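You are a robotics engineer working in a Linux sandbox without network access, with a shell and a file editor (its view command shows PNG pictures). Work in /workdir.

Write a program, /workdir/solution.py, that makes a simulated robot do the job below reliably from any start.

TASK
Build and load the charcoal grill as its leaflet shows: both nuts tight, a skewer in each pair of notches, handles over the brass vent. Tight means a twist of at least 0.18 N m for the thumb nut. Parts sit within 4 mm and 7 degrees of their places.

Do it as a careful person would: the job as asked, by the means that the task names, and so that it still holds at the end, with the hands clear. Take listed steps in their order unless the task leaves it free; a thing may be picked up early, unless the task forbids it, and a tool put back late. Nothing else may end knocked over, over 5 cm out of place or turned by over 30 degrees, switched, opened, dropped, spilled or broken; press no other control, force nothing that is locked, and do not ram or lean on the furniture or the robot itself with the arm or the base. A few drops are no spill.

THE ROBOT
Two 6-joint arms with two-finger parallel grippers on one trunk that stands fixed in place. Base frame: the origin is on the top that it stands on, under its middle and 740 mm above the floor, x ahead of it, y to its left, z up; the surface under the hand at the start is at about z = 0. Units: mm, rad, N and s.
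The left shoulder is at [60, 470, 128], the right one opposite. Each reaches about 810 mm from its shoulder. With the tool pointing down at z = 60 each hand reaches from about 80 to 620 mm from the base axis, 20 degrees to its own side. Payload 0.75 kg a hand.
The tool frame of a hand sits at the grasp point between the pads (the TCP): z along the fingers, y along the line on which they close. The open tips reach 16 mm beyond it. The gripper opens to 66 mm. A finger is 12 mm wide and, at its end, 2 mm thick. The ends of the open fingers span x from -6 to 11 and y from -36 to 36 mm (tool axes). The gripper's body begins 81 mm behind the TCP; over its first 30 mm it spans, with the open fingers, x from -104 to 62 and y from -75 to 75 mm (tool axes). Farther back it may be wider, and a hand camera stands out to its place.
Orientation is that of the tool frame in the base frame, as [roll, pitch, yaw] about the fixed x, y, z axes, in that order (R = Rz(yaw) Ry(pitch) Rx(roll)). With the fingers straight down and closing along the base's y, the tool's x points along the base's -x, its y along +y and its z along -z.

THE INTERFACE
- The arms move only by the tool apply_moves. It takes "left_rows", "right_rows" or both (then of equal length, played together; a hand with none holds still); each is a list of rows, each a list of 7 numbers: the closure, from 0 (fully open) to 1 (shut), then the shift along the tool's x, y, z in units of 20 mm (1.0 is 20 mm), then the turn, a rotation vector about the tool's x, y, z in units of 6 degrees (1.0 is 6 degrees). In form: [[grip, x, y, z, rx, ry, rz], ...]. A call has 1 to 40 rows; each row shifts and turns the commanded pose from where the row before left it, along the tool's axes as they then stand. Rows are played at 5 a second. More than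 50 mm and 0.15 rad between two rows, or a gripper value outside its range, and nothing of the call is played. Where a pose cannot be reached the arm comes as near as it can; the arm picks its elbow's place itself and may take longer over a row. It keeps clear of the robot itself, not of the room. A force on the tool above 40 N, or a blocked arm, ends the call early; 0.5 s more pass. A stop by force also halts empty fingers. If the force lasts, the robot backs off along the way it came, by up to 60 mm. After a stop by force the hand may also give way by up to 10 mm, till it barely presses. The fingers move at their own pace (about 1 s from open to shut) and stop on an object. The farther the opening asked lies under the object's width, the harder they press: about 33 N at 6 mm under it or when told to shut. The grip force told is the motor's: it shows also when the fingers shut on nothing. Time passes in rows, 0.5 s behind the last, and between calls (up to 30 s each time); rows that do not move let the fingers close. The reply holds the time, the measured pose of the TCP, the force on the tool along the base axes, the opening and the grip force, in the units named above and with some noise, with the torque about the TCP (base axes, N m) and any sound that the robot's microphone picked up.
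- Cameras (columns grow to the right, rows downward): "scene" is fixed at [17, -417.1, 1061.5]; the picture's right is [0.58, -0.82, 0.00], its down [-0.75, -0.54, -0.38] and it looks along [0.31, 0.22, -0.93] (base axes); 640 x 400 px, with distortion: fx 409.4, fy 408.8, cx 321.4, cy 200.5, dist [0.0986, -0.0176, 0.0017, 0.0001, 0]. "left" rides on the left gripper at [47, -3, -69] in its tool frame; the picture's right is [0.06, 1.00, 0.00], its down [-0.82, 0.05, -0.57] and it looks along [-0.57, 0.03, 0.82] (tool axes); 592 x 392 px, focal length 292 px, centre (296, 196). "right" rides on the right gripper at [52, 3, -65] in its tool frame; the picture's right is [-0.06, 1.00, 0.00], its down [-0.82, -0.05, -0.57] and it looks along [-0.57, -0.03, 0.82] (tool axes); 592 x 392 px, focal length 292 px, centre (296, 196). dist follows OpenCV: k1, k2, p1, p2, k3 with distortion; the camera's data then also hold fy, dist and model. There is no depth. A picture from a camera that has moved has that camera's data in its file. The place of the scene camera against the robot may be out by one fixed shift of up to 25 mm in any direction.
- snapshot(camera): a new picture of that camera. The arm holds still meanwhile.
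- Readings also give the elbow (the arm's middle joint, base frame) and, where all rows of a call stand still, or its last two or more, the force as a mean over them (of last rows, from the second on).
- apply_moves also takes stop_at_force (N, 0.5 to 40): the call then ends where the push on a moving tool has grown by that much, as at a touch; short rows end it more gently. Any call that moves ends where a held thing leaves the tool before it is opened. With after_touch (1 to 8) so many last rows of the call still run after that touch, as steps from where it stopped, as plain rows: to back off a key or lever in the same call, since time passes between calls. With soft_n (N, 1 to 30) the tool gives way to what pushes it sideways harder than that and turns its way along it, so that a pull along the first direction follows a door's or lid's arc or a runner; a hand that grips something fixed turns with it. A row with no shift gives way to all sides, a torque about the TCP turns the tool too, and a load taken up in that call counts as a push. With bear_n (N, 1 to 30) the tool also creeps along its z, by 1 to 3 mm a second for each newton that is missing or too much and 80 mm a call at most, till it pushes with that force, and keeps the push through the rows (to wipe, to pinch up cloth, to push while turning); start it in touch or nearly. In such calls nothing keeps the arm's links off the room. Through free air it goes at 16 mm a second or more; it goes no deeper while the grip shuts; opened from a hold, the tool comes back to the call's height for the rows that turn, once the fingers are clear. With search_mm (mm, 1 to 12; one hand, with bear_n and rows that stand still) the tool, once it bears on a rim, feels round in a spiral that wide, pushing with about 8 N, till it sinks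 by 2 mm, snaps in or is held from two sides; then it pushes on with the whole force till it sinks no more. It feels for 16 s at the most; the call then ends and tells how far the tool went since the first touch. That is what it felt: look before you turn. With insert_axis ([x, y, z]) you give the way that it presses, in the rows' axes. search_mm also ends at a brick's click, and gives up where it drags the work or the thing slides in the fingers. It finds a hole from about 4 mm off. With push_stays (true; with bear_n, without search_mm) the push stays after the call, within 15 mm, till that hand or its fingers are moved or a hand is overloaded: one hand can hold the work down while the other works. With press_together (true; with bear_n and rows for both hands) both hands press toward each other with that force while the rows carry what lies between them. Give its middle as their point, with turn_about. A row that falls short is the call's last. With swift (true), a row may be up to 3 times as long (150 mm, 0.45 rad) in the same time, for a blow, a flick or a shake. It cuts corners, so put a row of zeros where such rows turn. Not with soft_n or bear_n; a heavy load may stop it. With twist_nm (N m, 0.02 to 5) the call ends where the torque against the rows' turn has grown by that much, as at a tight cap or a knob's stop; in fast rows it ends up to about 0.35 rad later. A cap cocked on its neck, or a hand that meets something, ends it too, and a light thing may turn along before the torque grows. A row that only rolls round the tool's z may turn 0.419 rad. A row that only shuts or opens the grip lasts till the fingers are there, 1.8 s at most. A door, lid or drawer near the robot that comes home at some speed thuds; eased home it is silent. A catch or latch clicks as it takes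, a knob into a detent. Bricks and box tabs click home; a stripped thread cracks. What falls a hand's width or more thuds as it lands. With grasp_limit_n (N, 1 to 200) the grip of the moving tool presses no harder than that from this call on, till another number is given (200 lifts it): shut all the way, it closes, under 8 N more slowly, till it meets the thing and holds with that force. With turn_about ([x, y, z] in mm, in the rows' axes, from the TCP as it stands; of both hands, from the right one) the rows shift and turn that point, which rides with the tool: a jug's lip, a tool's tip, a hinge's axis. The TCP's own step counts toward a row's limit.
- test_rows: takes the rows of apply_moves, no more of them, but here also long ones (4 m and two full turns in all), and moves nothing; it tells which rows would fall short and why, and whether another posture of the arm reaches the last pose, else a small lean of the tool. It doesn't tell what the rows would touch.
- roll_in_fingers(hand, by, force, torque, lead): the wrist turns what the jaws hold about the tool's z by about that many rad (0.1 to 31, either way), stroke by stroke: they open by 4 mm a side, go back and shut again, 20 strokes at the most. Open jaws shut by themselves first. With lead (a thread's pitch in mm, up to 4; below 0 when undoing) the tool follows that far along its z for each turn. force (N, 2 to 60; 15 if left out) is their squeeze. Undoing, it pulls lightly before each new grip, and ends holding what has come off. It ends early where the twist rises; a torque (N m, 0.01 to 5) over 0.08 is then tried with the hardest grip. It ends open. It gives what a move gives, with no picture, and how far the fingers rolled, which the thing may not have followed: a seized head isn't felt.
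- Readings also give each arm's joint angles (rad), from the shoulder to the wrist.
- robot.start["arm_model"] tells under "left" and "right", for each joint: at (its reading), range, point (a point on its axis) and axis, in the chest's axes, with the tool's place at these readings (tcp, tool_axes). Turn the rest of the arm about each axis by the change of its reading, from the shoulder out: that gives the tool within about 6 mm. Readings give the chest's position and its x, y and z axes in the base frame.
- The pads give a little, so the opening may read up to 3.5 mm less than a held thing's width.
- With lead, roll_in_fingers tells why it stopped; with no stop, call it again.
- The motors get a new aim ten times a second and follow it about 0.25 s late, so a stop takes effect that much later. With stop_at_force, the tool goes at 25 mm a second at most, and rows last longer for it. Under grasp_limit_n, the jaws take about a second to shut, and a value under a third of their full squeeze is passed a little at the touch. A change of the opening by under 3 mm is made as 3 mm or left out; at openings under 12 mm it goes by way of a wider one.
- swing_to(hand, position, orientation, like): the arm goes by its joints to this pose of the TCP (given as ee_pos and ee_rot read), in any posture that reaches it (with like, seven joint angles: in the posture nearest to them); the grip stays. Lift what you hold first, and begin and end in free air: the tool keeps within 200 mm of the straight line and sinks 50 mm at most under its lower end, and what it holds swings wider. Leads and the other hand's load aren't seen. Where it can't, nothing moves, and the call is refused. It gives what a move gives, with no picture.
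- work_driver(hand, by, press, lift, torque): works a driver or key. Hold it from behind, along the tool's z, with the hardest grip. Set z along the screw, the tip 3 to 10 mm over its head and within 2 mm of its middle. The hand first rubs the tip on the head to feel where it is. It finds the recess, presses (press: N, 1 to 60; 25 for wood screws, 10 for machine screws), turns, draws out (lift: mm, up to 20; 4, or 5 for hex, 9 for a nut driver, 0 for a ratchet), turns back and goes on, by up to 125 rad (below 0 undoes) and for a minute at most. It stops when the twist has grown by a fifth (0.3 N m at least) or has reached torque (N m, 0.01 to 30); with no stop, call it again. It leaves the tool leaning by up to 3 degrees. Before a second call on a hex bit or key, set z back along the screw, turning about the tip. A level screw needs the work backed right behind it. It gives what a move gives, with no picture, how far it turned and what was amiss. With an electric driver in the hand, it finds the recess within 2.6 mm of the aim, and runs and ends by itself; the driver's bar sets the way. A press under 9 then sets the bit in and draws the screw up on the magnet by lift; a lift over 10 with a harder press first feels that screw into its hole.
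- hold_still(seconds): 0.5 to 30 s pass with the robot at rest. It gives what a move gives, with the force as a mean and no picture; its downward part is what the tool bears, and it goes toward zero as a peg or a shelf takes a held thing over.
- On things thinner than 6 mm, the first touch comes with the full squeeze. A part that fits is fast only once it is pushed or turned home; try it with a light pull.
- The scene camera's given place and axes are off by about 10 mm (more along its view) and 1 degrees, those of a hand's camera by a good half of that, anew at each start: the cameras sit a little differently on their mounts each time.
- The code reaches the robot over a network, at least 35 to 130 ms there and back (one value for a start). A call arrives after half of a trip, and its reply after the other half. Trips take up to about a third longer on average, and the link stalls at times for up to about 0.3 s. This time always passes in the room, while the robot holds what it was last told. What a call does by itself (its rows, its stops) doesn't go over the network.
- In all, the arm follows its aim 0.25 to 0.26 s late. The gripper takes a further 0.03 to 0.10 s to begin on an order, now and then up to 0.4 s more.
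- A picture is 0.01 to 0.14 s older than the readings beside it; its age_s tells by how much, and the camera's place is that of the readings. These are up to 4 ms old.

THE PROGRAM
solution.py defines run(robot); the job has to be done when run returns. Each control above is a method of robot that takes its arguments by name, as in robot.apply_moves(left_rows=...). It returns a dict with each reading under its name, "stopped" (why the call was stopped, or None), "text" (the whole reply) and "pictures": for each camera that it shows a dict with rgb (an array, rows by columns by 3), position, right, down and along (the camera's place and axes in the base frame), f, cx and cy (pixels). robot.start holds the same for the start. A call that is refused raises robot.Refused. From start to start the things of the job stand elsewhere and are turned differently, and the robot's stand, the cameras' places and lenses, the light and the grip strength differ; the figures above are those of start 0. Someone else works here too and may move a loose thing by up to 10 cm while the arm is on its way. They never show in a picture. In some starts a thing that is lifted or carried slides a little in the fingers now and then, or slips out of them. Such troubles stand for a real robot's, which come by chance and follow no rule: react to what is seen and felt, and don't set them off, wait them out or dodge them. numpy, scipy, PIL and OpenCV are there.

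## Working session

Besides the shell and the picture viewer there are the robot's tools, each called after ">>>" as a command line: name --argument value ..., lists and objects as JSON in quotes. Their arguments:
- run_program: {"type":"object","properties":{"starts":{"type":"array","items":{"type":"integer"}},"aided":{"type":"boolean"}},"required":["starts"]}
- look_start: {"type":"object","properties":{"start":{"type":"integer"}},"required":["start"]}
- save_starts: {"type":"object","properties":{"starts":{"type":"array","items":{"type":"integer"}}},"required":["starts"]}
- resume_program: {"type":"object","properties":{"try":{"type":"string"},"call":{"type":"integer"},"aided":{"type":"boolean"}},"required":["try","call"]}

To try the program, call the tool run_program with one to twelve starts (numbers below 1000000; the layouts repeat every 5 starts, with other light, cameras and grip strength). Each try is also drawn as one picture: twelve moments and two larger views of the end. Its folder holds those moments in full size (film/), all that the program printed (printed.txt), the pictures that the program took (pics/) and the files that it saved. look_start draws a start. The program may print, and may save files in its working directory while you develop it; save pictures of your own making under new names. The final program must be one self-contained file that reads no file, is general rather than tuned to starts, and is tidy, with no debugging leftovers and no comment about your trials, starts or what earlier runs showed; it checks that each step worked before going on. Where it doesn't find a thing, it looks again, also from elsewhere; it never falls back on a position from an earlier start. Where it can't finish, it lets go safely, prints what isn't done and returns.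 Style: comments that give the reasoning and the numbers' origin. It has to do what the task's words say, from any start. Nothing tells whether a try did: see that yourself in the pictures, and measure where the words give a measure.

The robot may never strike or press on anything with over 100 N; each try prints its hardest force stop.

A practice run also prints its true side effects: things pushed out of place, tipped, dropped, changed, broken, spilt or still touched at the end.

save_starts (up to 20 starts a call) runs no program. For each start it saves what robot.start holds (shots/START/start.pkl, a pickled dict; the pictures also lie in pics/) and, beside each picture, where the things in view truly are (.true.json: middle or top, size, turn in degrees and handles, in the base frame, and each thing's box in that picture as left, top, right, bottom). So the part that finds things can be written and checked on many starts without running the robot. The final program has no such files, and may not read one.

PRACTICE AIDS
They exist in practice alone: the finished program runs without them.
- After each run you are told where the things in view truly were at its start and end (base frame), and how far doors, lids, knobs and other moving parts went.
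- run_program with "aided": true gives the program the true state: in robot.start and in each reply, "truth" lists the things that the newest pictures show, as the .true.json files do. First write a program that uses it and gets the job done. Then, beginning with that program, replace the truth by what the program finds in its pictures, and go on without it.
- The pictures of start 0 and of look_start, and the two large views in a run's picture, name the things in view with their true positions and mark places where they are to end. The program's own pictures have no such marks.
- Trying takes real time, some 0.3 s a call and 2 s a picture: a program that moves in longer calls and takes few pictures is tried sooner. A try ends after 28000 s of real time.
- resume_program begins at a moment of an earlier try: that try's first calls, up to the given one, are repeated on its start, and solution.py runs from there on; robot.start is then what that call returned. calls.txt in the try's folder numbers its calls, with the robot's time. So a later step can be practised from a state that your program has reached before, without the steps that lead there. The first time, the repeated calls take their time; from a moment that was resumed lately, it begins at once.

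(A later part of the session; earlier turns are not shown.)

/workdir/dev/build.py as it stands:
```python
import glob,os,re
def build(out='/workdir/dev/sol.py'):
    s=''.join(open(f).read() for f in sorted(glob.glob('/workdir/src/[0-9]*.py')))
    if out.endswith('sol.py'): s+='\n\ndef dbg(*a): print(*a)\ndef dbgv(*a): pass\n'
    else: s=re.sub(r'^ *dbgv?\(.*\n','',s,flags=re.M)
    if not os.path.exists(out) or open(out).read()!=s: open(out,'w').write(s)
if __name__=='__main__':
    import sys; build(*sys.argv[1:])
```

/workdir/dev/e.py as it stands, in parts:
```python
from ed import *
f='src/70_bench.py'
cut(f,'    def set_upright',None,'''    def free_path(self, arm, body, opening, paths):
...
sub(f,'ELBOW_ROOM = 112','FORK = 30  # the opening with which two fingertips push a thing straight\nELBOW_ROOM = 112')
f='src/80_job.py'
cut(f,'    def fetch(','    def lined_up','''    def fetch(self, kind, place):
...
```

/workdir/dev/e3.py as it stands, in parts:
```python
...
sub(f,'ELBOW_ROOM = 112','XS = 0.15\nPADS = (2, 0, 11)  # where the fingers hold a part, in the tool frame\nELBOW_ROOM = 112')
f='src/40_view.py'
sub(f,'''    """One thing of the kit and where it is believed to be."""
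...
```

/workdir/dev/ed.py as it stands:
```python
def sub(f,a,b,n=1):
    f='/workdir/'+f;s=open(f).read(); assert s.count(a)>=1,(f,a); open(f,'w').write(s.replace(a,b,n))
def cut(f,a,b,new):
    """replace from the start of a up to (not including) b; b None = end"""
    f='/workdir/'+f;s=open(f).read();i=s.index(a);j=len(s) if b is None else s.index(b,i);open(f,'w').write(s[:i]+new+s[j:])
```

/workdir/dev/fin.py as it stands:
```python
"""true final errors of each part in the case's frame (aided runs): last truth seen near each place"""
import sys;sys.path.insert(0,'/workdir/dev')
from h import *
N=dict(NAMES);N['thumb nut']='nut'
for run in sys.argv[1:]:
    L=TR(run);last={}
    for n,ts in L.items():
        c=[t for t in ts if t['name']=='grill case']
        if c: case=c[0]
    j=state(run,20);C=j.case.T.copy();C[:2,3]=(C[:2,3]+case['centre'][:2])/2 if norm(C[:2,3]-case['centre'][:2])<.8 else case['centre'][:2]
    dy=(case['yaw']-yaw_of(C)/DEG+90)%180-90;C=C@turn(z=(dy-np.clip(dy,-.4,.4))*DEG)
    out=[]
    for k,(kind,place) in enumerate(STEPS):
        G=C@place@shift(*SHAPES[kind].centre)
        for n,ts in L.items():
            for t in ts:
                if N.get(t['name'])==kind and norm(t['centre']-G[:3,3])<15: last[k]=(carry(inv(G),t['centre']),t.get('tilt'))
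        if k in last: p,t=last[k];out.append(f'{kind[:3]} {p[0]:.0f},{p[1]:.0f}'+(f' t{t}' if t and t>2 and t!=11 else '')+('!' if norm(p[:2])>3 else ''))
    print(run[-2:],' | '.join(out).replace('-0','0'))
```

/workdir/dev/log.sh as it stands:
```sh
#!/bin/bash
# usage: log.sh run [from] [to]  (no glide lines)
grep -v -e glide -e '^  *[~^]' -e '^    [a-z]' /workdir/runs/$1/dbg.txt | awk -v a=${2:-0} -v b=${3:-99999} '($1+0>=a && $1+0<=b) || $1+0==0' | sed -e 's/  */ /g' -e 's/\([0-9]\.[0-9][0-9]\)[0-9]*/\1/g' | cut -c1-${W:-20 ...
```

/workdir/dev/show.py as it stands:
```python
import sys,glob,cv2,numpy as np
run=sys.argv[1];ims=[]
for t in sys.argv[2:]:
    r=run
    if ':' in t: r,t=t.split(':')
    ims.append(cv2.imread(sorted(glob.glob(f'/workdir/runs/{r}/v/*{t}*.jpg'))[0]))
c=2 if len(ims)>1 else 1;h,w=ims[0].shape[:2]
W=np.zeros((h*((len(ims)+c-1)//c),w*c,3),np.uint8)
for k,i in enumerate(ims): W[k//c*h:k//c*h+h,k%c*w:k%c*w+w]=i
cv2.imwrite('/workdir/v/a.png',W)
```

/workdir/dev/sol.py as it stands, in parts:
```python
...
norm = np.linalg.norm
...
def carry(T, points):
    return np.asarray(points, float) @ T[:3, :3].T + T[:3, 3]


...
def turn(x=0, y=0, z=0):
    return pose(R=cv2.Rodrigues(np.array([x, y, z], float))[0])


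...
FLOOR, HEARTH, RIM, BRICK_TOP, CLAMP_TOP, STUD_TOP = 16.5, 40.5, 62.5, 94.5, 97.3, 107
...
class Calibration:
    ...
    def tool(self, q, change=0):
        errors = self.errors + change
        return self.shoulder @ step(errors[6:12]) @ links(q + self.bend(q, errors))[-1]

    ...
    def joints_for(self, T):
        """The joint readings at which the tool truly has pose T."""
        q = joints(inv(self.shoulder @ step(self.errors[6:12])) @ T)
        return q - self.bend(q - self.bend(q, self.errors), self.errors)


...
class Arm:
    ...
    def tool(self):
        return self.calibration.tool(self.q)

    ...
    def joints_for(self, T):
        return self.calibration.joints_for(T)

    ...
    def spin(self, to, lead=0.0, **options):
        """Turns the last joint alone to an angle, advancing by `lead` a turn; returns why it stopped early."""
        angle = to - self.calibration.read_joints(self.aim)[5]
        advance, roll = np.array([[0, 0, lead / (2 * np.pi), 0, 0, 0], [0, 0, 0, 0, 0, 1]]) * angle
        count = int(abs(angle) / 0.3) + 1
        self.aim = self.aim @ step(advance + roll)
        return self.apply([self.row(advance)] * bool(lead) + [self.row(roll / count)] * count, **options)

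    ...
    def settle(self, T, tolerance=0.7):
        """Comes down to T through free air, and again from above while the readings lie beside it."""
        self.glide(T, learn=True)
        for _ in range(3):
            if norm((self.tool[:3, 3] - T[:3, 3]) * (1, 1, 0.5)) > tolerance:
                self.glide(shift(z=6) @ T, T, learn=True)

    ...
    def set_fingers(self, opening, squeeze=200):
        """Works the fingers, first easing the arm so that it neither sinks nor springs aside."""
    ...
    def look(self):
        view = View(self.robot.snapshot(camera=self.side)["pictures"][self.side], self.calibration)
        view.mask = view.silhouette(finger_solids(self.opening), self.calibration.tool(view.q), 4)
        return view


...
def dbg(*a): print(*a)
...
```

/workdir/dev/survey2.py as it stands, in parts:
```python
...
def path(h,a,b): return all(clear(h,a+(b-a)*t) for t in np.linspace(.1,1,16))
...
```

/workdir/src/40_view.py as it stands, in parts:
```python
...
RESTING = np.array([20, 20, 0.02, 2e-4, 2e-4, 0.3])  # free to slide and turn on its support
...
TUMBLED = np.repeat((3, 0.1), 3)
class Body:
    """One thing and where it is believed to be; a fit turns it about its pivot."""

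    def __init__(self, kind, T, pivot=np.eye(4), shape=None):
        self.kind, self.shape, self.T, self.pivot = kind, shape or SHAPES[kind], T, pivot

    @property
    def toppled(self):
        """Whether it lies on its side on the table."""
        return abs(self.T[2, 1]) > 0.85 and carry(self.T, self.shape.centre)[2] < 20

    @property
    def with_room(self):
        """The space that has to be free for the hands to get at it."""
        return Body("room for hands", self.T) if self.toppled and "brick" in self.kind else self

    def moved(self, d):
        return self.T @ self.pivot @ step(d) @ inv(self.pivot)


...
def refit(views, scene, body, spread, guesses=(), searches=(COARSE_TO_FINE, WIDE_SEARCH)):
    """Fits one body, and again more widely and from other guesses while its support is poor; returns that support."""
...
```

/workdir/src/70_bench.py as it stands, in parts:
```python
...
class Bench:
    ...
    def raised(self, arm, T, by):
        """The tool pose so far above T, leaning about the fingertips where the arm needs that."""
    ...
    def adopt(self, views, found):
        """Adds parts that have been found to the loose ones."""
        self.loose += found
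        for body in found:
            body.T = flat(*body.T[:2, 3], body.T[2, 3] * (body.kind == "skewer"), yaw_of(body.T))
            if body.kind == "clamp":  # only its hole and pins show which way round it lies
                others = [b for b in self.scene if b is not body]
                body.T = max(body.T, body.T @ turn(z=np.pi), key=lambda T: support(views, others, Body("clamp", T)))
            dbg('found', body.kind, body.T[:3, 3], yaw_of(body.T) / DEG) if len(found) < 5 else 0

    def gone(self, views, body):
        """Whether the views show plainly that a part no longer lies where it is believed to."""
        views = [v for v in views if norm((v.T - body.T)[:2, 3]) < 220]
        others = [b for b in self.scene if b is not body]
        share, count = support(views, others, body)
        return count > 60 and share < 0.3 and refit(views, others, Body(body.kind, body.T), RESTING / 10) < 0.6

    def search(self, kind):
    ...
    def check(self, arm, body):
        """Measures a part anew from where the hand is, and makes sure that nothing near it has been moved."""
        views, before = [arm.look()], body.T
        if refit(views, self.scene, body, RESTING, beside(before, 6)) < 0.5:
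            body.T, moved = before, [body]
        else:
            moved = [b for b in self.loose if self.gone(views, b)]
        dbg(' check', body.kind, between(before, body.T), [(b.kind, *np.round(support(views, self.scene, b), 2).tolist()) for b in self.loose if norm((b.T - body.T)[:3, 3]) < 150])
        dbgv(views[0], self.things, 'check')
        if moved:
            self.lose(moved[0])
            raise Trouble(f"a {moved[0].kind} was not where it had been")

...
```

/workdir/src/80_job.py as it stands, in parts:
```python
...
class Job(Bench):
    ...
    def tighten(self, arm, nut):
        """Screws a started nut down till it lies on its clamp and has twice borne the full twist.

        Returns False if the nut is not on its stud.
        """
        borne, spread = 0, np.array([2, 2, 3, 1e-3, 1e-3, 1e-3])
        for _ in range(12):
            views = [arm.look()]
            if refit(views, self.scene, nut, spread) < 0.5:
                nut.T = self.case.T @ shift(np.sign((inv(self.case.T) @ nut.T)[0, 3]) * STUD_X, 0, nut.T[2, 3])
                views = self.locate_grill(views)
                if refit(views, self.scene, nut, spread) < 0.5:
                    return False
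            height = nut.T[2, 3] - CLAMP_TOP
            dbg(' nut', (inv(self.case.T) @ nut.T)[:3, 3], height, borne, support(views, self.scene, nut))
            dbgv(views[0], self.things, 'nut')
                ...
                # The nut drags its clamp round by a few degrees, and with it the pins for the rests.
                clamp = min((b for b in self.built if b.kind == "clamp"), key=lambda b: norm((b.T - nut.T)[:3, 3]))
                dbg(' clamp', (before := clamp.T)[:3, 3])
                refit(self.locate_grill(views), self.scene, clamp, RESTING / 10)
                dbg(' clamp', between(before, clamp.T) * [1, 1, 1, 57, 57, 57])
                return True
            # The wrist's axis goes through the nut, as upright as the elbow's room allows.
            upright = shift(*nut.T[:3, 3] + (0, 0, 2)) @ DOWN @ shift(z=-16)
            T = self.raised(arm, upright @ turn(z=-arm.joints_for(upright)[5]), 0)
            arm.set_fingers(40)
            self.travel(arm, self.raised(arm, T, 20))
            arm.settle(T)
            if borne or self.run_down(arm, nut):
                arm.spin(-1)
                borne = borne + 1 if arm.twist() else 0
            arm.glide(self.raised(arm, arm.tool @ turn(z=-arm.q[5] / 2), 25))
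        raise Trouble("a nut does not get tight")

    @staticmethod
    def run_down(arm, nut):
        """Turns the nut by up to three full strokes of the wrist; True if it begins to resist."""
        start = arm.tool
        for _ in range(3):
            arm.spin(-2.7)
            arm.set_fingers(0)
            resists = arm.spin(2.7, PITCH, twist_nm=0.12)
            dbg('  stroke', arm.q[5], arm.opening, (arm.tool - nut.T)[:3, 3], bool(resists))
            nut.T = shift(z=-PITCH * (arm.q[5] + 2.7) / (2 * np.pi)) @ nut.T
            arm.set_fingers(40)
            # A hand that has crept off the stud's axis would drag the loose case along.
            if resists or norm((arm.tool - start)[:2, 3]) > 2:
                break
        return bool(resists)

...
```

```bash
cd /workdir && cat src/20_parts.py | sed -n 1,98p; awk '$1>=784 && $1<=831' runs/071_start64/dbg.txt | cut -c1-150; sed -n 788,797p runs/071_start64/calls.txt | cut -c1-250
```

```text
# ---------------------------------------------------------------- the kit
# Sizes are those of the kit's parts, in mm. Each part's frame lies under its middle.

def case_solids():
    solids = [box(-110.5, 110.5, -65.5, 65.5, 11, FLOOR),
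              loft((-87.7, 87.7, -42.7, 42.7, FLOOR), (-87.7, 87.7, -42.7, 42.7, HEARTH - 2.2),
                   (-86.2, 86.2, -41.2, 41.2, HEARTH))]
    wall = ((3, 11), (3, RIM - 2), (1.7, RIM))  # its thickness at three heights
    for s in (-1, 1):
        solids += [loft(*[(-110.5, 110.5, s * 65.5, s * (65.5 - t), z) for t, z in wall]),
                   loft(*[(s * 110.5, s * (110.5 - t), -65.5, 65.5, z) for t, z in wall]),
                   box(s * 110.5, s * 136, -13.6, 13.6, 11, 20),
                   lathe(s * STUD_X, 0, (6.05, 20), (6.05, BRICK_TOP)),
                   lathe(s * STUD_X, 0, (2.9, BRICK_TOP), (2.9, STUD_TOP - 0.5), sides=12)]
    return solids


def grate_solids():
    solids = []
    for s in (-1, 1):
        solids += [box(-86.5, 86.5, s * 34, s * 41.5, 0, 8), box(s * 79, s * 86.5, -34, 34, 0, 8)]
        solids += [box(s * x - 1.75, s * x + 1.75, -34, 34, 0, 18) for x in (17.5, 37.5, 72.5)]
        solids += [box(s * x - 2.75, s * x + 2.75, -34, 34, 0, 8) for x in (5.5, 27.5, 49.5, 60.5)]
    return solids


def log_solids():
    section = ((15, 13), (-15, 13), (7.5, 0), (-7.5, 0), (7.5, 26), (-7.5, 26))
    return [np.array([[x, y, z] for x in (-34.7, 34.7) for y, z in section])]


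def clamp_solids():
    """Length along x; the pins lie toward +y and the hole, for whose rim a thin disc stands, toward -y."""
    solids = [box(-66.3, 66.3, -27.5, 27.5, 12, 15), lathe(0, -15.5, (3.9, 14), (3.9, 15.15), sides=24)]
    for s in (-1, 1):
        solids += [box(s * 63.3, s * 66.3, -27.5, 27.5, 0, 12),
                   lathe(s * PIN_Y, 15.5, (2.5, 15), (2.5, 25.5), (1.7, 27), sides=12)]
    return solids


def rest_solids():
    solids = [box(-88, 88, -7, 7, 0, 12)]
    solids += [box(s * 88, s * 104, t * 3.4, t * 7, 0, 12) for s in (-1, 1) for t in (-1, 1)]
    gaps = (-90, *NOTCHES, 90)
    return solids + [loft((a + 3, b - 3, -3, 3, 12), (a + 8, b - 8, -3, 3, 20)) for a, b in zip(gaps, gaps[1:])]


def skewer_solids():
    """The frame lies under the middle cube; the handle points toward -x."""
    def rod(radius, x0, x1):
        return lathe(0, ROD, (radius, x0), (radius, x1), sides=12)[:, [2, 0, 1]]

    return ([box(x - 8.75, x + 8.75, -10.6, 10.6, 0.5, 20.5) for x in (-28.5, 0, 28.5)]
            + [rod(8.7, -20, 20), rod(2, -69, 69), box(-99, -69, -4.1, 4.1, 8.7, 12.3)])


FLOOR, HEARTH, RIM, BRICK_TOP, CLAMP_TOP, STUD_TOP = 16.5, 40.5, 62.5, 94.5, 97.3, 107
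TRAY, ROD = 4, 10.5  # the skewers lie this high, on a tray, and their rods this much higher
STUD_X, PIN_Y, NOTCHES = 125, 54, (-63, -21, 21, 63)
PITCH, THREAD = 1.0, 6.7  # a nut goes down 1 mm a turn, and this far from where it first bites
TWIST = 0.23  # N m: safely over the 0.18 asked for, and under the 0.28 at which the pads slip on a nut
SHAPES = {
    "case": Shape(case_solids(), 4),
    "long brick": Shape([box(-53, 53, -9, 9, 0, 78)]),
    "short brick": Shape([box(-43, 43, -9, 9, 0, 78)]),
    "grate": Shape(grate_solids(), 5),
    "log": Shape(log_solids(), crease=70 * DEG),
    "clamp": Shape(clamp_solids()),
    "nut": Shape([lathe(0, 0, (12.8, 0), (12.8, 13), (10.2, 16), sides=32)]),
    "rest": Shape(rest_solids()),
    "skewer": Shape(skewer_solids()),
    # An A3 sheet that leans back by 30 degrees; its frame lies at the middle of its foot.
    "leaflet": Shape([carry(turn(y=30 * DEG), box(0, 2, -210, 210, 0, 297))], 6),
    # The hand cameras see only a wall's foot; higher up, room is left for a window sill.
    "wall": Shape([box(0, 200, -900, 900, -100, 900), box(-60, 0, -900, 900, 370, 900)], 500),
    "room for hands": Shape([box(-70, 70, -90, 90, -110, 188)], 10),  # round a brick that lies flat
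    "clutter": Shape([box(0, 900, -900, 900, -200, 0)], 500),
    "mast": Shape([lathe(0, 0, (55, 0), (55, 60), sides=8), lathe(0, 0, (30, 60), (30, 900), sides=8)], 30),
    "arm stand": Shape([lathe(0, 0, (105, 0), (105, 25), (70, 80), (70, 170))], 30),
}
ROLLS_ALIKE = {"long brick": 180, "short brick": 180, "nut": 180, "log": 60}  # degrees about its x

# How a part is taken: where the fingertips go in its frame, the tool's turns about the vertical
# in degrees, the part's width between the fingers, the openings to come with, and, for a tight
# spot, how far the grip may slide along the part (mm) and lean across it (degrees).
Part = collections.namedtuple("Part", "mass tips turns width openings slide lean squeeze", defaults=[200])
PARTS = {
    "long brick": Part(0.15, (0, 0, 54), (0, 180), 18, (44, 30), 30, 6),
    "short brick": Part(0.12, (0, 0, 54), (0, 180), 18, (44, 30), 24, 6),
    "grate": Part(0.15, (0, 0, 10), (90, 270), 38.5, (52,), 20, 6),
    "log": Part(0.03, (0, 0, 8), (0, 180), 30, (50, 40), 20, 12),
    "clamp": Part(0.08, (0, 0, 4), (0, 180), 55, (66,), 40, 6),
    "nut": Part(0.03, (0, 0, 3), range(0, 360, 30), 25.6, (46, 34), 0, 0),
    "rest": Part(0.08, (0, 0, 2.5), (0, 180), 14, (34, 22), 76, 24),
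    "skewer": Part(0.03, (-80, 0, 5), (0,), 8, (22,), 0, 24, 10),  # the full squeeze can break its handle
}
784 !! roll_in_fingers ['fingers rolled: 0.192', 'strokes: 2', 'stopped: the twist at the wrist rose to the torque asked for']
786    glide [0.6 1.  0.2] [-0.  -0.  -0.4] [-0.8 -3.3  4.3 -0.4 -0.5  6.8] [ 0. -1. -1.  0.  1.  1.]
787  nut [125.5  -0.4  97.5] 0.20941513222426522 1 (0.8191176470588235, 85)
792    glide [-0.9 -0.6 -0.2] [-0.2 -0.  -0.2] [ 1.   3.4 -4.4 -2.5  1.6  5.4] [-1.  1.  1.  1. -1. -0.]
793    glide [-0.1 -0.2 -0.2] [ 0.2 -0.1  0. ] [-2.1  2.  -2.8  3.4  3.  -3. ] [-0.  1.  1. -0. -1. -0.]
795 !! roll_in_fingers ['fingers rolled: 0.0', 'strokes: 0', 'stopped: the grip shut on nothing']
797    glide [ 0.6  0.8 -0.5] [-0.2  0.4  0.2] [-0.5 -8.7  6.7 -0.2 -5.5 -3.7] [-1.  1. -1.  1.  1.  1.]
798  nut [125.   -0.4  97. ] -0.3782293061742905 0 (0.9455882352941176, 85)
803    glide [0.4 0.1 0.6] [0.1 0.1 0. ] [-0.5 -1.2  3.5  1.9 -3.8 -1.2] [ 1. -1.  1. -1. -1.  1.]
806 !! apply_moves ['stopped in row 3 (right hand): the torque grew by the amount asked; the commanded pose is now the measured one']
806   stroke -2.6312577651394173 24.8 [ 4.4  1.1 20. ] True
809 !! roll_in_fingers ['fingers rolled: 0.209', 'strokes: 2', 'stopped: the twist at the wrist rose to the torque asked for']
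811    glide [ 0.5  0.8 -0.7] [ 0.1  0.2 -0.2] [-2.5 -5.6  3.3  2.3 -0.8  0.1] [-1.  1. -1.  1.  1.  1.]
812  nut [125.3  -0.5  97.2] -0.09141081796704498 1 (0.7441558441558442, 77)
817    glide [-0.1  0.3 -0.1] [ 0.1  0.2 -0.1] [-1.6 -2.4  2.   0.6 -2.3 -0.5] [-1.  1.  1.  0. -1.  1.]
819 !! roll_in_fingers ['fingers rolled: 0.0', 'strokes: 0', 'stopped: the jaws are shut, and hold nothing']
821    glide [-3.8  8.   2.4] [-0.8 -1.5 -0.7] [-12.    6.1   4.6 -26.8   7.    2.7] [-1.  1. -1.  1.  1.  1.]
822  nut [125.2  -0.5  97.5] 0.1229571942677552 0 (0.7825367647058823, 85)
827    glide [ 0.1  0.3 -0.3] [-0.1 -0.1  0.1] [ 0.6  0.2 -1.  -1.5  3.1 -0.3] [ 1.  1.  1. -1. -1.  1.]
830   stroke 2.6981947295544386 0.0 [ 17.  -23.6  17.2] False
788 1632.0 s apply_moves
789 1632.8 s swing_to
790 1634.6 s apply_moves
791 1635.3 s swing_to
792 1637.5 s apply_moves
793 1640.1 s apply_moves
794 1641.5 s apply_moves
795 1643.1 s roll_in_fingers
796 1645.0 s apply_moves
797 1647.8 s apply_moves
```

```bash
cd /workdir && python dev/show.py 071_start64 0787_nut 0798_nut 0812_nut 0822_nut; grep -h "stroke " runs/071_start*/dbg.txt | wc -l; for r in runs/071_start* runs/051_start*; do echo $r $(grep -c "stroke " $r/dbg.txt) $(grep -c -e "shut on nothing" -e "hold nothing" $r/dbg.txt) $(grep "stroke " $r/dbg.txt | sed -e 's/.*\[//' -e 's/\].*//' | awk '{d=sqrt($1*$1+$2*$2); if(d>m)m=d; if(NR==1)f=d; if($3>z)z=$3} END{print f,m,z}'); done
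```

```text
150
runs/071_start55 15 0 0.728011 1.43178 17.9
runs/071_start56 14 0 0.282843 1.9105 16.
runs/071_start57 14 0 0.538516 1.61245 18.1
runs/071_start58 15 0 1.7088 2.46982 15.1
runs/071_start60 14 0 0.447214 1.93132 17.2
runs/071_start61 15 0 0.360555 0.921954 17.5
runs/071_start62 14 0 0.943398 2.48395 16.9
runs/071_start63 14 0 1.17047 1.92354 16.7
runs/071_start64 21 3 2.61725 29.0854 22.5
runs/071_start69 14 0 2.12603 2.41868 19.6
runs/051_start39 16 0 3.28024 9.48683 18.7
runs/051_start45 14 0 1.253 6.5307 18.5
runs/051_start46 14 0 0.316228 1.5 16.5
runs/051_start47 0 0
runs/051_start48 14 0 0.3 1.39284 16.
runs/051_start49 14 0 2.52389 2.75862 18.9
runs/051_start50 14 0 0.781025 1.64924 18.5
runs/051_start51 15 0 0.608276 0.806226 17.6
runs/051_start52 0 0
runs/051_start53 15 0 0.640312 1.253 16.1
runs/051_start54 14 0 2.86356 3.00832 18.8
runs/051_start59 14 0 1.83848 2.5 18.6
```

View /workdir/v/a.png

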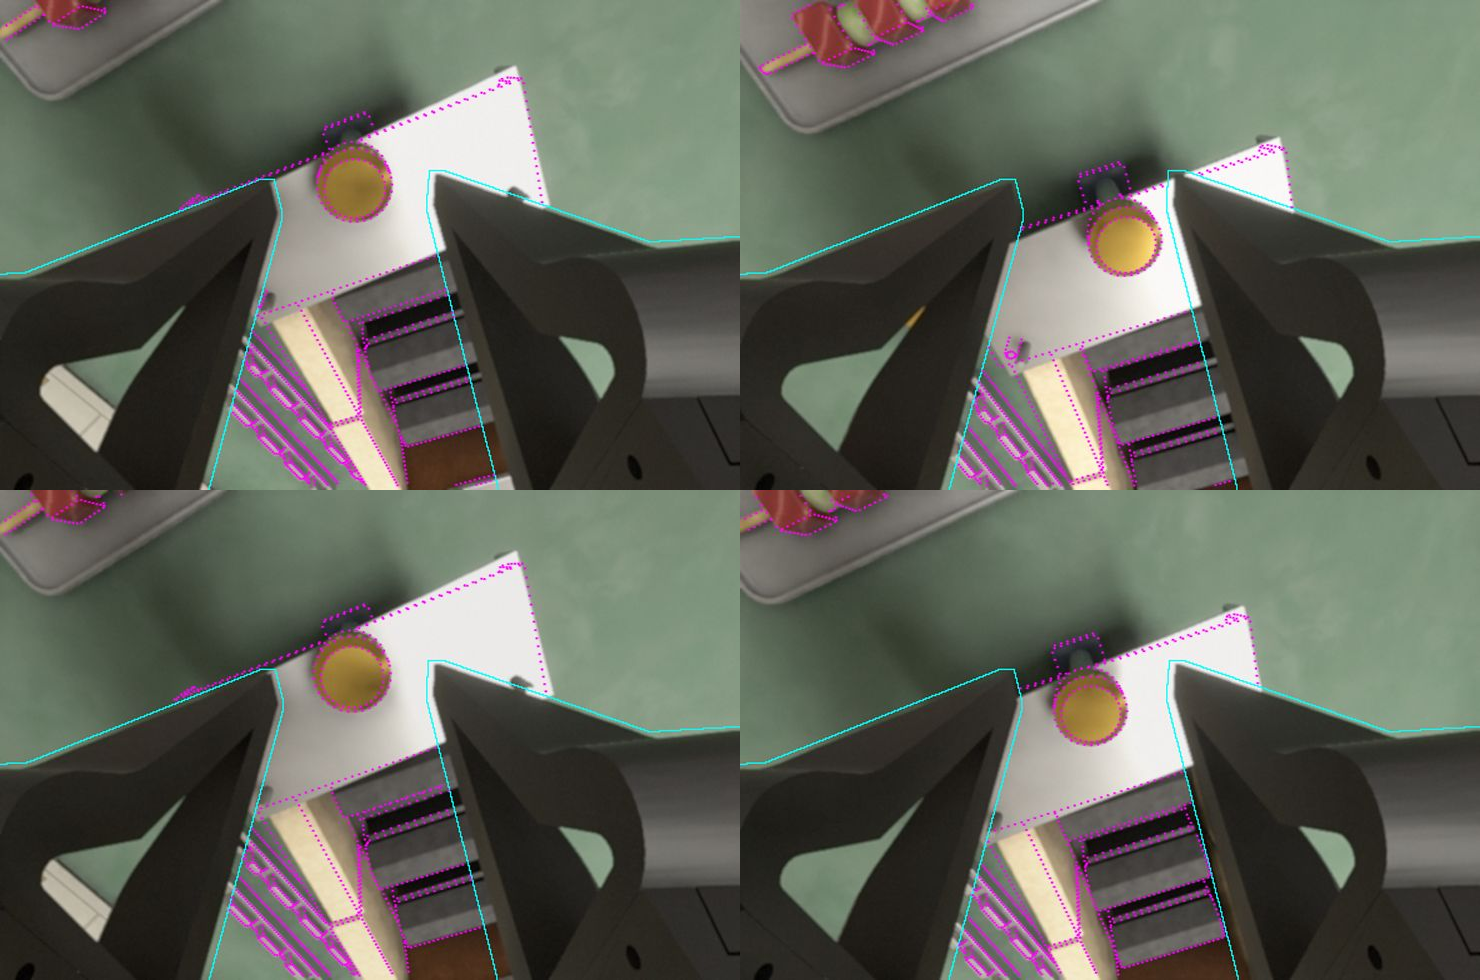

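```bash
cd /workdir && W=150 bash dev/log.sh 071_start69 890 1420 | grep -v -e TRUTH -e ' check' -e 'hold rest \[-*0\. -*0\. -*0\. ' | awk '/lowered/{n++; if(n%5!=1) next} {print}' | head -100
```

```text
893 grill [-0.2 0.3 -0. 0. -0. -0. ] 0.61
893 clamp [ 0.7 0.7 -0. 0. 0. -3.5]
893 == STEP 14 rest t 1882.5 real 2504 cpu 120
893 grip right 22 [-0. 0.] [-38. 0. 2.]
904 gripped rest 13.1
909 sight [-0.3 0.9 -0. 0. 0. -0.1] (0.77, 70)
911 pins [-89.9 -1.9 0. ] [88.8 -1.8 0. ]
914 led in [-0.2 -0.4 15. 0. 0. -0. ]
915 feel [-0.1 -0.2 -1.5] 0
916 feel [-0.3 -0.5 -1.6] 0
917 feel [ 0.5 0.8 -1.2] 0.3
918 feel [ 0.2 0.1 -0.3] 1.5
919 feel [-0.2 -0. -1.2] 1.8
920 feel [ 0.1 0. -0.7] 2.6
920 lowered 0 0 8.74 [ 0.1 -0.7 8.7 0. 0. -0. ] 13.1
926 feel [ 0. 0.1 -1. ] 0.5
927 feel [ 0.2 0.2 -0.3] 1.7
928 feel [ 0.1 -0. -0.7] 2.5
932 feel [ 0.2 0.2 -1.2] 0.3
933 feel [ 0.1 0.1 -0.8] 1.0
934 feel [ 0.1 -0. -0.4] 2.1
939 feel [-0.3 -0.3 -1.3] 0.2
940 feel [ 0. -0.2 -0.9] 0.8
941 feel [ 0.1 -0. -0.2] 2.1
944 feel [ 0.3 0.1 -1.1] 0.4
945 feel [ 0.1 0.1 -1.9] 0.0
946 feel [ 0.1 0.5 -1.3] 0.2
947 feel [ 0.1 -0.1 -1. ] 0.7
948 feel [-0.1 -0.1 -1. ] 1.2
949 feel [ 0.1 0.1 -0.1] 2.6
955 feel [ 0.1 0.1 -1.5] 0
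956 feel [ 0.4 0.1 -1.1] 0.4
957 feel [-0.2 -0.2 -1.4] 0.5
958 feel [-0.5 -0.2 -2. ] 0.0
959 lowered 1.3 -0.9 3.26 [ 2.2 -1. 3.3 -0. -0. -0. ] 13.1
960 hold rest [ 0. 0. 0. 0. -0. 0.] 0.58 0.66 13.1
968 grill [ 0.2 0. -0. -0. 0. -0.1] 0.77
968 placed rest [ 2.4 2. 4. 5.1 -3.7 0.5] 0.61
972 grill [-0. 0.1 -0. -0. -0. 0. ] 0.75
972 placed rest [ 1.8 1.4 6.2 0.4 -3.2 0.4] 0.75
972 TROUBLE the rest does not sit in its place
977 grip right 34 [-0. 0.] [0. 0. 2.]
986 gripped rest 13.1
991 hold rest [ 0. -0. -0. -0. -0. -0.] 0.71 0.74 13.1
991 sight [-1. 0.6 0. 0. 0. -0. ] (0.80, 67)
993 hold rest [ 0. -0. -0. -0. -0. 0.] 0.68 0.73 13.1
993 pins [-89.9 -1.9 0. ] [88.8 -1.8 0. ]
995 led in [-0.3 -0.3 15.3 0. 0. -0. ]
996 feel [-0.1 -0.4 -0.9] 0.6
997 feel [ 0.3 0.5 -2.1] 0.0
998 feel [ 0.4 0.1 -0.6] 0.9
999 feel [-0.2 0.2 -1.6] 0.8
1000 feel [ 0.2 0.1 -1.3] 1.0
1001 feel [ 0.1 -0. -0.9] 1.6
1002 feel [-0.2 0.1 -1.1] 2.0
1008 feel [-0.1 -0. -0.9] 0.6
1009 feel [ 0.1 -0.4 -2.2] 0
1010 feel [ 0.2 -0.1 -0. ] 1.5
1014 feel [-0.1 -0.1 -0.5] 1.0
1015 feel [ 0. -0.1 -0.3] 2.2
1021 feel [-0. -0.1 -0.1] 1.4
1022 feel [ 0.2 0.2 -1.7] 1.2
1023 feel [ 0. 0.8 -0.3] 2.4
1028 feel [-0.4 -0.4 -1.6] 0
1029 feel [-0.2 -0.1 -1. ] 0.5
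1030 feel [-0.1 -0.5 -1.3] 0.7
1031 feel [-0.1 0.2 -0.9] 1.3
1032 lowered -1.4 -0.3 6.13 [-0.5 -1.2 6.1 -0. -0. 0. ] 13.1
1037 feel [ 0.2 -0. -0.6] 0.9
1038 feel [-0.2 -0. -1.4] 1.0
1039 feel [ 0. -0.1 -0.5] 2.0
1046 feel [ 0.1 0.1 -0.4] 1.1
1047 feel [ 0.1 -0.3 -1.6] 1.0
1048 feel [-0.1 -0.1 -0.8] 1.7
1053 feel [-0.1 -0.1 -2. ] 0
1054 feel [-0.4 -0.2 -1.5] 0
1055 feel [ 0.2 0.3 -0.3] 1.2
1056 feel [ 0.2 -0.1 -0.3] 2.4
1062 feel [ 0. -0.1 -1.2] 0.3
1063 feel [ 0.4 -0. -1.4] 0.4
1064 feel [-0.4 -0.4 -1.9] 0
1065 feel [ 0. -0. -0.2] 1.3
1066 feel [ 0.1 -0. -0.1] 2.7
1072 feel [ 0. -0. -0.5] 1.0
1073 feel [ 0. 0. -1.8] 0.7
1074 feel [ 0. 0.1 -0.5] 1.7
1075 lowered -1.9 0.8 6.94 [ 0.5 -1.1 6.9 -0. -0. -0. ] 13.1
1078 feel [-0.1 -0.1 -0.6] 0.9
1079 feel [ 0.1 0.1 -0.4] 2.0
1080 feel [ 0. 0.3 -0.9] 2.6
1086 feel [ 0.1 0.1 -0. ] 1.5
1087 feel [ 1.1 -0. -1.5] 1.5
1088 feel [-0.4 -0.7 -3.2] 0
1089 feel [ 0. -0.2 -1.1] 0.4
1090 feel [0. 0.1 0. ] 1.9
1094 feel [ 0.4 -0.4 -2.6] 0
1095 feel [ 0.1 0.1 -0.2] 1.3
1096 feel [ 0.3 0.3 -1.3] 1.5
1097 feel [-0. -0. -0.2] 2.8
1103 feel [ 0.4 -0.1 -0.4] 1.1
```

```bash
cd /workdir && for r in runs/071_start* runs/051_start* runs/049_start*; do echo $r $(grep -E "^[0-9]+ +clamp \[" $r/dbg.txt | awk 'NR%2==0' | sed -e 's/.*\[//' -e 's/\].*//' | awk '{printf "%s ", $6}') '|' $(grep " pins" $r/dbg.txt | sed -e 's/[][]/ /g' | awk '$3<-70{printf "%.1f ", $6-$3}'); done; W=150 bash dev/log.sh 071_start69 1150 1480 | grep -v -e TRUTH -e ' check' -e feel -e lowered -e 'hold rest \[-*0\. -*0\. -*0\. '; python dev/fin.py 071_start69 071_start64 | cut -c1-400
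```

```text
runs/071_start55 | 187.1 188.3
runs/071_start56 0.24), | 189.1 188.2
runs/071_start57 | 188.0 188.0
runs/071_start58 0.29), -0. 0. | 188.0 188.6
runs/071_start60 0.22), -0.2 -0.5 | 187.7 187.7
runs/071_start61 | 190.3 184.7
runs/071_start62 | 187.8 188.3
runs/071_start63 | 188.9 188.4
runs/071_start64 | 181.9 193.5
runs/071_start69 0.31), 4.3 -3.5 | 178.7 178.7 178.7 178.7 193.6
runs/051_start39 3.9 | 181.3 193.0
runs/051_start45 0.21), -0.3 | 188.0
runs/051_start46 0.25), 0.4 | 187.5 188.0
runs/051_start47 |
runs/051_start48 -0.1 | 187.9 188.5
runs/051_start49 4.6 | 182.3 190.8
runs/051_start50 0.2 | 187.7 189.2
runs/051_start51 0.5 | 187.5 187.6
runs/051_start52 0.13) |
runs/051_start53 -0.6 | 184.7 190.6
runs/051_start54 2.2 | 184.6 189.6
runs/051_start59 2.6 | 184.5 189.6
runs/049_start35 -0.3 | 186.9 187.6
runs/049_start36 -0.2 | 188.3 187.3
runs/049_start37 0.4 | 187.5 188.8
runs/049_start38 -0.5 | 186.1 190.5
runs/049_start39 |
runs/049_start40 -0. | 187.5 187.3 187.3
runs/049_start41 -0.1 | 188.7 188.2
runs/049_start42 1.7 | 184.4 188.7
runs/049_start43 -0.3 | 186.2 190.7
runs/049_start44 |
1152 TROUBLE the rest does not go in
1155 spot [140. 0.] 90
1164 grip right 34 [-0. 0.] [0. 0. 2.]
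1177 gripped rest 13.1
1182 sight [-0.9 0.7 0. 0. 0. -0. ] (0.74, 67)
1184 hold rest [ 0. -0. -0. -0. -0. 0.] 0.66 0.7 13.1
1184 pins [-89.9 -1.9 0. ] [88.8 -1.8 0. ]
1188 led in [-0.2 0.6 15.3 0. 0. 0. ]
1343 TROUBLE the rest does not go in
1346 spot [140. 0.] 90
1349 hold rest [ 0.3 0.1 -2.8 0.1 -2.4 0.6] 0.64 0.87 13.1
1355 grip right 34 [-0. 0.] [0. 0. 2.]
1364 gripped rest 13.1
1369 hold rest [ 0. -0. -0. -0. -0. 0.] 0.71 0.71 13.1
1369 sight [-0.7 0.5 0. 0. -0. -0. ] (0.72, 66)
1371 hold rest [ 0. -0. -0. -0. -0. 0.] 0.68 0.7 13.1
1371 pins [-89.9 -1.9 0. ] [88.8 -1.8 0. ]
1375 led in [ 0.5 -1.1 15.8 0. -0. 0. ]
1392 grill [-0. 0. -0. 0. -0. 0.1] 0.62
1392 placed rest [ 1.1 0.8 -1. -0.1 -0.9 0.6] 0.74
1392 == STEP 15 rest t 2723.6 real 4412 cpu 136
1392 grip right 34 [-0. 0.] [0. 0. 2.]
1403 gripped rest 13.1
1405 hold rest [ 0. 0. -0. -0. -0. -0.] 0.78 0.78 13.1
1408 hold rest [ 0. -0. -0. -0. -0. -0.] 0.74 0.76 13.1
1408 sight [ 0.3 0.9 0. 0. 0. -0. ] (0.71, 54)
1410 hold rest [ 0. -0. -0. -0. -0. -0.] 0.82 0.76 13.1
1410 pins [-96.6 -1.7 0. ] [97. -1.5 0. ]
1411 led in [ 0.1 0.4 15.7 0. 0. -0. ]
1420 hold rest [ 0. 0. -0. -0. -0. 0.] 0.55 0.66 13.1
1428 grill [-0.3 -0. 0. 0. -0. -0.1] 0.75
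1428 placed rest [-1.2 1.6 -0.6 -0.7 -0.2 -0.1] 0.83
1428 == STEP 16 skewer t 2785.3 real 4483 cpu 139
1428 grip right 22 [15. -3.] [-80. 0. 5.]
1440 gripped skewer 7.4
1442 hold skewer [-0. 0. -0. -0. 0. 0.] 0.56 0.64 7.4
1445 hold skewer [-0.1 -0. -1.2 -2.9 0.6 0.3] 0.57 0.81 7.4
1445 sight [ 1.4 -2.1 0. -0. 0. -0.4] (0.71, 189)
1449 grill [ 0.2 0.5 -0. -0. -0. -0.1] 0.59
1453 hold skewer [-0. 0. -0. -0. 0. -0.] 0.61 0.74 7.4
1453 pins [-54. 0.1 9. ] [54. 0. 9.]
1455 led in [ 0.7 -0.1 1.1 0. -0. 0. ]
1457 hold skewer [-0. 0. -0. 0. 0. -0.] 0.65 0.74 7.4
1465 grill [-0.2 0.8 0. 0. -0. 0. ] 0.72
1465 placed skewer [-1.5 0.2 -0.1 9. 0.5 0. ] 0.77
1465 == STEP 17 skewer t 2865.8 real 4578 cpu 144
1465 grip right 22 [-0. 9.] [-80. 0. 5.]
1473 gripped skewer 8.0
1475 hold skewer [-0. -0.3 -0.9 0.4 0.6 0.3] 0.51 0.83 7.7
1478 hold skewer [ 0. 0. 0. 0. -0. 0.] 0.78 0.74 7.7
1478 sight [-0.5 -0.1 0. 0. -0. 0.1] (0.74, 375)
1480 hold skewer [-0. -0. -0. 0. 0. 0.] 0.72 0.72 7.7
1480 pins [-54. -0.7 9. ] [54. 0. 9.]
69 lon 1,-2 | lon 1,-1 | lon 0,0 | lon 1,0 | sho -2,0 | sho -2,-1 | gra 1,0 | log -2,0 | log 0,-1 | log -1,0 | cla 0,0 | cla 1,1 | res -1,-1 | res 2,-1 | ske 0,-1
64 lon 0,-2 | lon 1,-1 | lon -1,0 | lon 1,1 | sho -1,1 | sho 1,0 | gra 0,-1 | log 1,0 | log 0,-1 | log 0,0 | cla 0,1 | cla 1,-1 | res -3,0 | res 1,-1 | ske 0,0
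```

```bash
cd /workdir && cp -r src src_bak7 && cd dev && cat > /tmp/e1.py <<'E'
import sys; sys.path.insert(0,'/workdir/dev')
from ed import *
sub('src/80_job.py','''            T = self.raised(arm, upright @ turn(z=-arm.joints_for(upright)[5]), 0)
''','''            T = self.raised(arm, upright @ turn(z=-arm.joints_for(upright)[5]), 0)
            # The open fingertips circle at 24 mm. Were they to touch the clamp, they would drag it round.
            floor = CLAMP_TOP + 17 + 24 * norm(T[:2, 2])
            T[2, 3] = max(T[2, 3], CLAMP_TOP + 20, floor + 1)
''')
sub('src/80_job.py','self.run_down(arm, nut):','self.run_down(arm, nut, floor):')
sub('src/80_job.py','def run_down(arm, nut):','def run_down(arm, nut, floor):')
sub('src/80_job.py','''            arm.spin(-2.7)
            arm.set_fingers(0)
''','''            dbg('  z0', arm.tool[2, 3] - CLAMP_TOP, floor - CLAMP_TOP)
            arm.spin(-2.7)
            dbg('  z1', arm.tool[2, 3] - CLAMP_TOP)
            arm.set_fingers(0)
            dbg('  z2', arm.tool[2, 3] - CLAMP_TOP)
''')
sub('src/80_job.py',"(arm.tool - nut.T)[:3, 3], bool(resists))","(arm.tool - nut.T)[:3, 3], bool(resists), arm.tool[2, 3] - CLAMP_TOP)")
sub('src/80_job.py','if resists or norm((arm.tool - start)[:2, 3]) > 2:','if resists or norm((arm.tool - start)[:2, 3]) > 2 or arm.tool[2, 3] < floor:')
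sub('src/80_job.py','''        for _ in range(12):
            views = [arm.look()]''','''        for _ in range(20):
            views = [arm.look()]''')
sub('src/70_bench.py','''        return count > 60 and share < 0.3 and refit(views, others, Body(body.kind, body.T), RESTING / 10) < 0.6
''','''        return count > 60 and share < 0.3 and refit(views, others, Body(body.kind, body.T), TUMBLED / 3) < 0.45
''')
sub('src/70_bench.py','''            moved = [b for b in self.loose if self.gone(views, b)]''','''            moved = [b for b in self.loose if not b.confirmed and self.gone(views, b)]''')
sub('src/70_bench.py','''            dbg('found', body.kind''','''            body.confirmed = norm(carry(body.T, body.shape.centre) - self.lost_at.get(body.kind, np.inf)) < 6
            dbg('found', body.kind''')
sub('src/40_view.py','''a fit turns it about its pivot."""

''','''a fit turns it about its pivot."""

    confirmed = False  # it seemed to be gone, but was found again in the same place

''')
E
python /tmp/e1.py && python build.py && cat > patch.py <<'E'
LAST=14
E
echo "071_start69 12" > resume.txt; grep "== STEP 12" ../runs/071_start69/dbg.txt
```

```text
709 == STEP 12 nut t 1434.7 real 1713 cpu 108
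```

>>> resume_program --try "071_start69" --call 709 --aided true

```text
start 69: the program ran to its end; ended at 1923 s after 200 calls; force stops 0; side effects: none; picture: runs/072_start69/film.png
truly, at the start (base frame, mm): grill case middle [271.0, -159.0, 53.0], turned -98.0 degrees; long firebrick middle [287.0, 47.0, 39.0], turned -21.0 degrees; long firebrick middle [170.0, 137.0, 39.0], turned -10.0 degrees; long firebrick middle [423.0, 56.0, 39.0], turned 1.0 degrees; long firebrick middle [419.0, 111.0, 39.0], turned -6.0 degrees; short firebrick middle [306.0, 122.0, 39.0], turned -12.0 degrees; short firebrick middle [483.0, 150.0, 39.0], turned -2.0 degrees; fire grate middle [509.0, -459.0, 9.0], turned -58.0 degrees; charcoal log middle [491.0, -27.0, 13.0], turned 10.0 degrees; charcoal log middle [492.0, -137.0, 13.0], turned -2.0 degrees; charcoal log middle [486.0, -267.0, 13.0], turned -9.0 degrees; brick clamp middle [306.0, 261.0, 14.0], turned -108.0 degrees; brick clamp middle [522.0, 247.0, 14.0], turned -108.0 degrees; skewer rest middle [399.0, -93.0, 10.0], turned -89.0 degrees; skewer rest middle [440.0, -94.0, 10.0], turned -91.0 degrees; tuna skewer middle [299.0, -405.0, 15.0], turned -92.0 degrees
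truly, at the end (base frame, mm): grill case middle [271.0, -159.0, 53.0], turned -98.0 degrees; long firebrick middle [315.0, -220.0, 55.0], turned -99.0 degrees; long firebrick middle [330.0, -113.0, 55.0], turned -98.0 degrees; long firebrick middle [210.0, -204.0, 55.0], turned 82.0 degrees; long firebrick middle [227.0, -98.0, 55.0], turned -98.0 degrees; short firebrick middle [255.0, -255.0, 55.0], turned 172.0 degrees; short firebrick middle [284.0, -62.0, 55.0], turned -9.0 degrees; fire grate middle [270.0, -159.0, 49.0], turned 82.0 degrees; charcoal log middle [269.0, -158.0, 60.0], turned 81.0 degrees; charcoal log middle [279.0, -105.0, 60.0], turned -99.0 degrees; charcoal log middle [261.0, -213.0, 60.0], turned -99.0 degrees; brick clamp middle [253.0, -267.0, 95.0], turned -98.0 degrees; brick clamp middle [286.0, -49.0, 95.0], turned 78.0 degrees; skewer rest middle [399.0, -93.0, 10.0], turned -89.0 degrees; skewer rest middle [440.0, -94.0, 10.0], turned -91.0 degrees; tuna skewer middle [299.0, -405.0, 15.0], turned -92.0 degrees
```

```bash
cd /workdir && cat > dev/nz.sh <<'E'
W=150 bash /workdir/dev/log.sh $1 | grep -v -e TRUTH -e ' check' -e ' hold' -e apply_moves| awk '/ z[012] /{printf "%s %s ", $3,$4; next} {print}'
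E
bash dev/nz.sh 072_start69
```

```text
709 == STEP 12 nut t 0 real 0 cpu 1
709 grip right 46 [15. 0.] [0. 0. 3.]
719 gripped nut 25.0
724 sight [ 0.7 -0.3 -0. 0. 0. 0.1] (0.75, 177)
730 led in [ 1.4 -1.9 6.3 -0. -0. -0. ]
731 lowered 0 0 -1.09 [ 0.3 -0.3 -1.1 0. 0. -0. ] 24.6
736 nut [124.9 0.1 103.1] 5.76 0 (0.95, 73)
23.44 21.16 21.78  21.86  744 stroke 2.69 24.3 [ 1.4 1.3 14.9] False 20.68
747 nut [125.1 0. 102.7] 5.34 0 (0.94, 85)
23.84 21.16 22.57  22.63  754 stroke 2.69 24.6 [ 1.6 2. 17.6] False 22.96
22.95 21.16 22.85  22.96  758 stroke 2.69 24.6 [ 1.6 1.9 18.6] False 23.07
23.08 21.16 22.96  23.05  762 stroke 2.68 24.6 [ 1.6 2.6 19.2] False 22.87
765 nut [125.2 0.1 100. ] 2.71 0 (0.97, 85)
22.24 21.16 19.78  19.78  772 stroke 2.68 24.6 [ 1.4 1.8 17.1] False 19.80
775 nut [124.9 0.2 99.1] 1.76 0 (0.97, 85)
21.84 21.16 21.06  20.96  783 stroke 2.69 24.6 [ 1.7 2.2 19.7] False 21.49
21.49 21.16 21.36  21.37  787 stroke 0.28 24.3 [ 0.9 1. 20.7] True 21.57
790 !! roll_in_fingers ['fingers rolled: 0.0', 'strokes: 2', 'stopped: the twist at the wrist rose to the torque asked for']
793 nut [124.9 0.2 97.6] 0.30 1 (0.85, 81)
800 !! roll_in_fingers ['fingers rolled: 0.0', 'strokes: 2', 'stopped: the twist at the wrist rose to the torque asked for']
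803 nut [124.6 -0. 97.7] 0.43 2 (0.89, 82)
803 clamp [ 254. -266.6 82.3]
809 grill [ 0.3 -0.2 -0. -0. 0. -0.3] 0.77
809 clamp [-1.2 -0.4 -0. 0. 0. 0.5]
809 == STEP 13 nut t 1680.6 real 393 cpu 11
809 grip right 46 [-0. 0.] [0. 0. 3.]
817 gripped nut 24.0
822 sight [-1.6 -0.2 0. -0. 0. 0.2] (0.61, 100)
825 led in [-0.1 -0.3 5.6 0. 0. -0. ]
826 lowered 0 0 0.41 [ 0.3 0.3 0.4 0. -0. 0. ] 24.0
831 nut [-125.2 0.1 104. ] 6.71 0 (0.92, 85)
24.65 17.0 21.13  22.37  839 stroke 2.69 24.0 [-0.2 -0.5 14.8] False 21.46
21.53 17.0 21.05  20.82  843 stroke 2.69 25.0 [-0. 0.5 14.3] False 20.18
20.22 17.0 20.25  20.18  847 stroke 2.69 24.0 [ 0.2 0. 14.4] False 19.38
850 nut [-125.2 0.1 101.3] 4.02 0 (0.77, 85)
21.47 17.0 19.04  19.18  860 stroke 2.69 25.0 [ 0. -1. 14.5] False 18.57
18.55 17.0 18.63  18.66  864 stroke 2.68 24.0 [ 0. -0.9 14.8] False 17.96
17.94 17.0 18.24  18.13  868 stroke 2.68 25.0 [-0. -0.2 15.4] False 17.75
871 nut [-125.2 -0.1 98.6] 1.35 0 (0.87, 85)
20.78 17.0 16.62  16.85  878 stroke 2.02 24.0 [ 0.3 -0.3 15.1] True 16.46
881 !! roll_in_fingers ['fingers rolled: 0.08', 'strokes: 2', 'stopped: the twist at the wrist rose to the torque asked for']
884 nut [-125.5 0.1 97.9] 0.65 1 (0.94, 85)
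894 !! roll_in_fingers ['fingers rolled: 0.08', 'strokes: 2', 'stopped: the twist at the wrist rose to the torque asked for']
897 nut [-125.6 -0.1 98.1] 0.81 2 (0.92, 85)
897 clamp [287. -50.2 82.3]
903 grill [-0.1 -0.2 -0. 0. 0. -0.1] 0.71
903 clamp [ 0.7 -1.5 -0. -0. 0. -3. ]
909 == END t 1923.1 real 778
```

```bash
cd /workdir/dev && cat > /tmp/e1.py <<'E'
import sys; sys.path.insert(0,'/workdir/dev')
from ed import *
sub('src/80_job.py','''            arm.settle(T)
            if borne''','''            arm.settle(T)
            arm.set_fingers(40)  # eases the arm, which would else sink as soon as the wrist turns
            if borne''')
E
python /tmp/e1.py && python build.py
```

```text
(no output)
```

>>> resume_program --try "071_start69" --call 709 --aided true

```text
start 69: the program ran to its end; ended at 2428 s after 403 calls; force stops 0; side effects: none; picture: runs/073_start69/film.png
truly, at the start (base frame, mm): grill case middle [271.0, -159.0, 53.0], turned -98.0 degrees; long firebrick middle [287.0, 47.0, 39.0], turned -21.0 degrees; long firebrick middle [170.0, 137.0, 39.0], turned -10.0 degrees; long firebrick middle [423.0, 56.0, 39.0], turned 1.0 degrees; long firebrick middle [419.0, 111.0, 39.0], turned -6.0 degrees; short firebrick middle [306.0, 122.0, 39.0], turned -12.0 degrees; short firebrick middle [483.0, 150.0, 39.0], turned -2.0 degrees; fire grate middle [509.0, -459.0, 9.0], turned -58.0 degrees; charcoal log middle [491.0, -27.0, 13.0], turned 10.0 degrees; charcoal log middle [492.0, -137.0, 13.0], turned -2.0 degrees; charcoal log middle [486.0, -267.0, 13.0], turned -9.0 degrees; brick clamp middle [306.0, 261.0, 14.0], turned -108.0 degrees; brick clamp middle [522.0, 247.0, 14.0], turned -108.0 degrees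; skewer rest middle [399.0, -93.0, 10.0], turned -89.0 degrees; skewer rest middle [440.0, -94.0, 10.0], turned -91.0 degrees; tuna skewer middle [299.0, -405.0, 15.0], turned -92.0 degrees
truly, at the end (base frame, mm): grill case middle [271.0, -159.0, 53.0], turned -98.0 degrees; long firebrick middle [315.0, -220.0, 55.0], turned -98.0 degrees; long firebrick middle [331.0, -113.0, 55.0], turned -99.0 degrees; long firebrick middle [210.0, -204.0, 55.0], turned 82.0 degrees; long firebrick middle [227.0, -98.0, 55.0], turned -98.0 degrees; short firebrick middle [255.0, -255.0, 55.0], turned 172.0 degrees; short firebrick middle [285.0, -62.0, 55.0], turned -8.0 degrees; fire grate middle [270.0, -159.0, 49.0], turned 82.0 degrees; charcoal log middle [269.0, -158.0, 60.0], turned 81.0 degrees; charcoal log middle [279.0, -105.0, 60.0], turned -99.0 degrees; charcoal log middle [261.0, -213.0, 60.0], turned -99.0 degrees; brick clamp middle [254.0, -268.0, 96.0], turned -98.0 degrees; brick clamp middle [287.0, -49.0, 96.0], turned 82.0 degrees; skewer rest middle [399.0, -93.0, 10.0], turned -89.0 degrees; skewer rest middle [440.0, -94.0, 10.0], turned -91.0 degrees; tuna skewer middle [299.0, -405.0, 15.0], turned -92.0 degrees
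Trouble: a nut slipped out of the fingers.
Trouble: a nut slipped out of the fingers.
Trouble: the nut does not lie right in the fingers.
Trouble: a nut was not where it had been.
Trouble: a nut was not where it had been.
Trouble: a nut was not where it had been.
Trouble: a nut was not where it had been.
Trouble: a nut was not where it had been.
```

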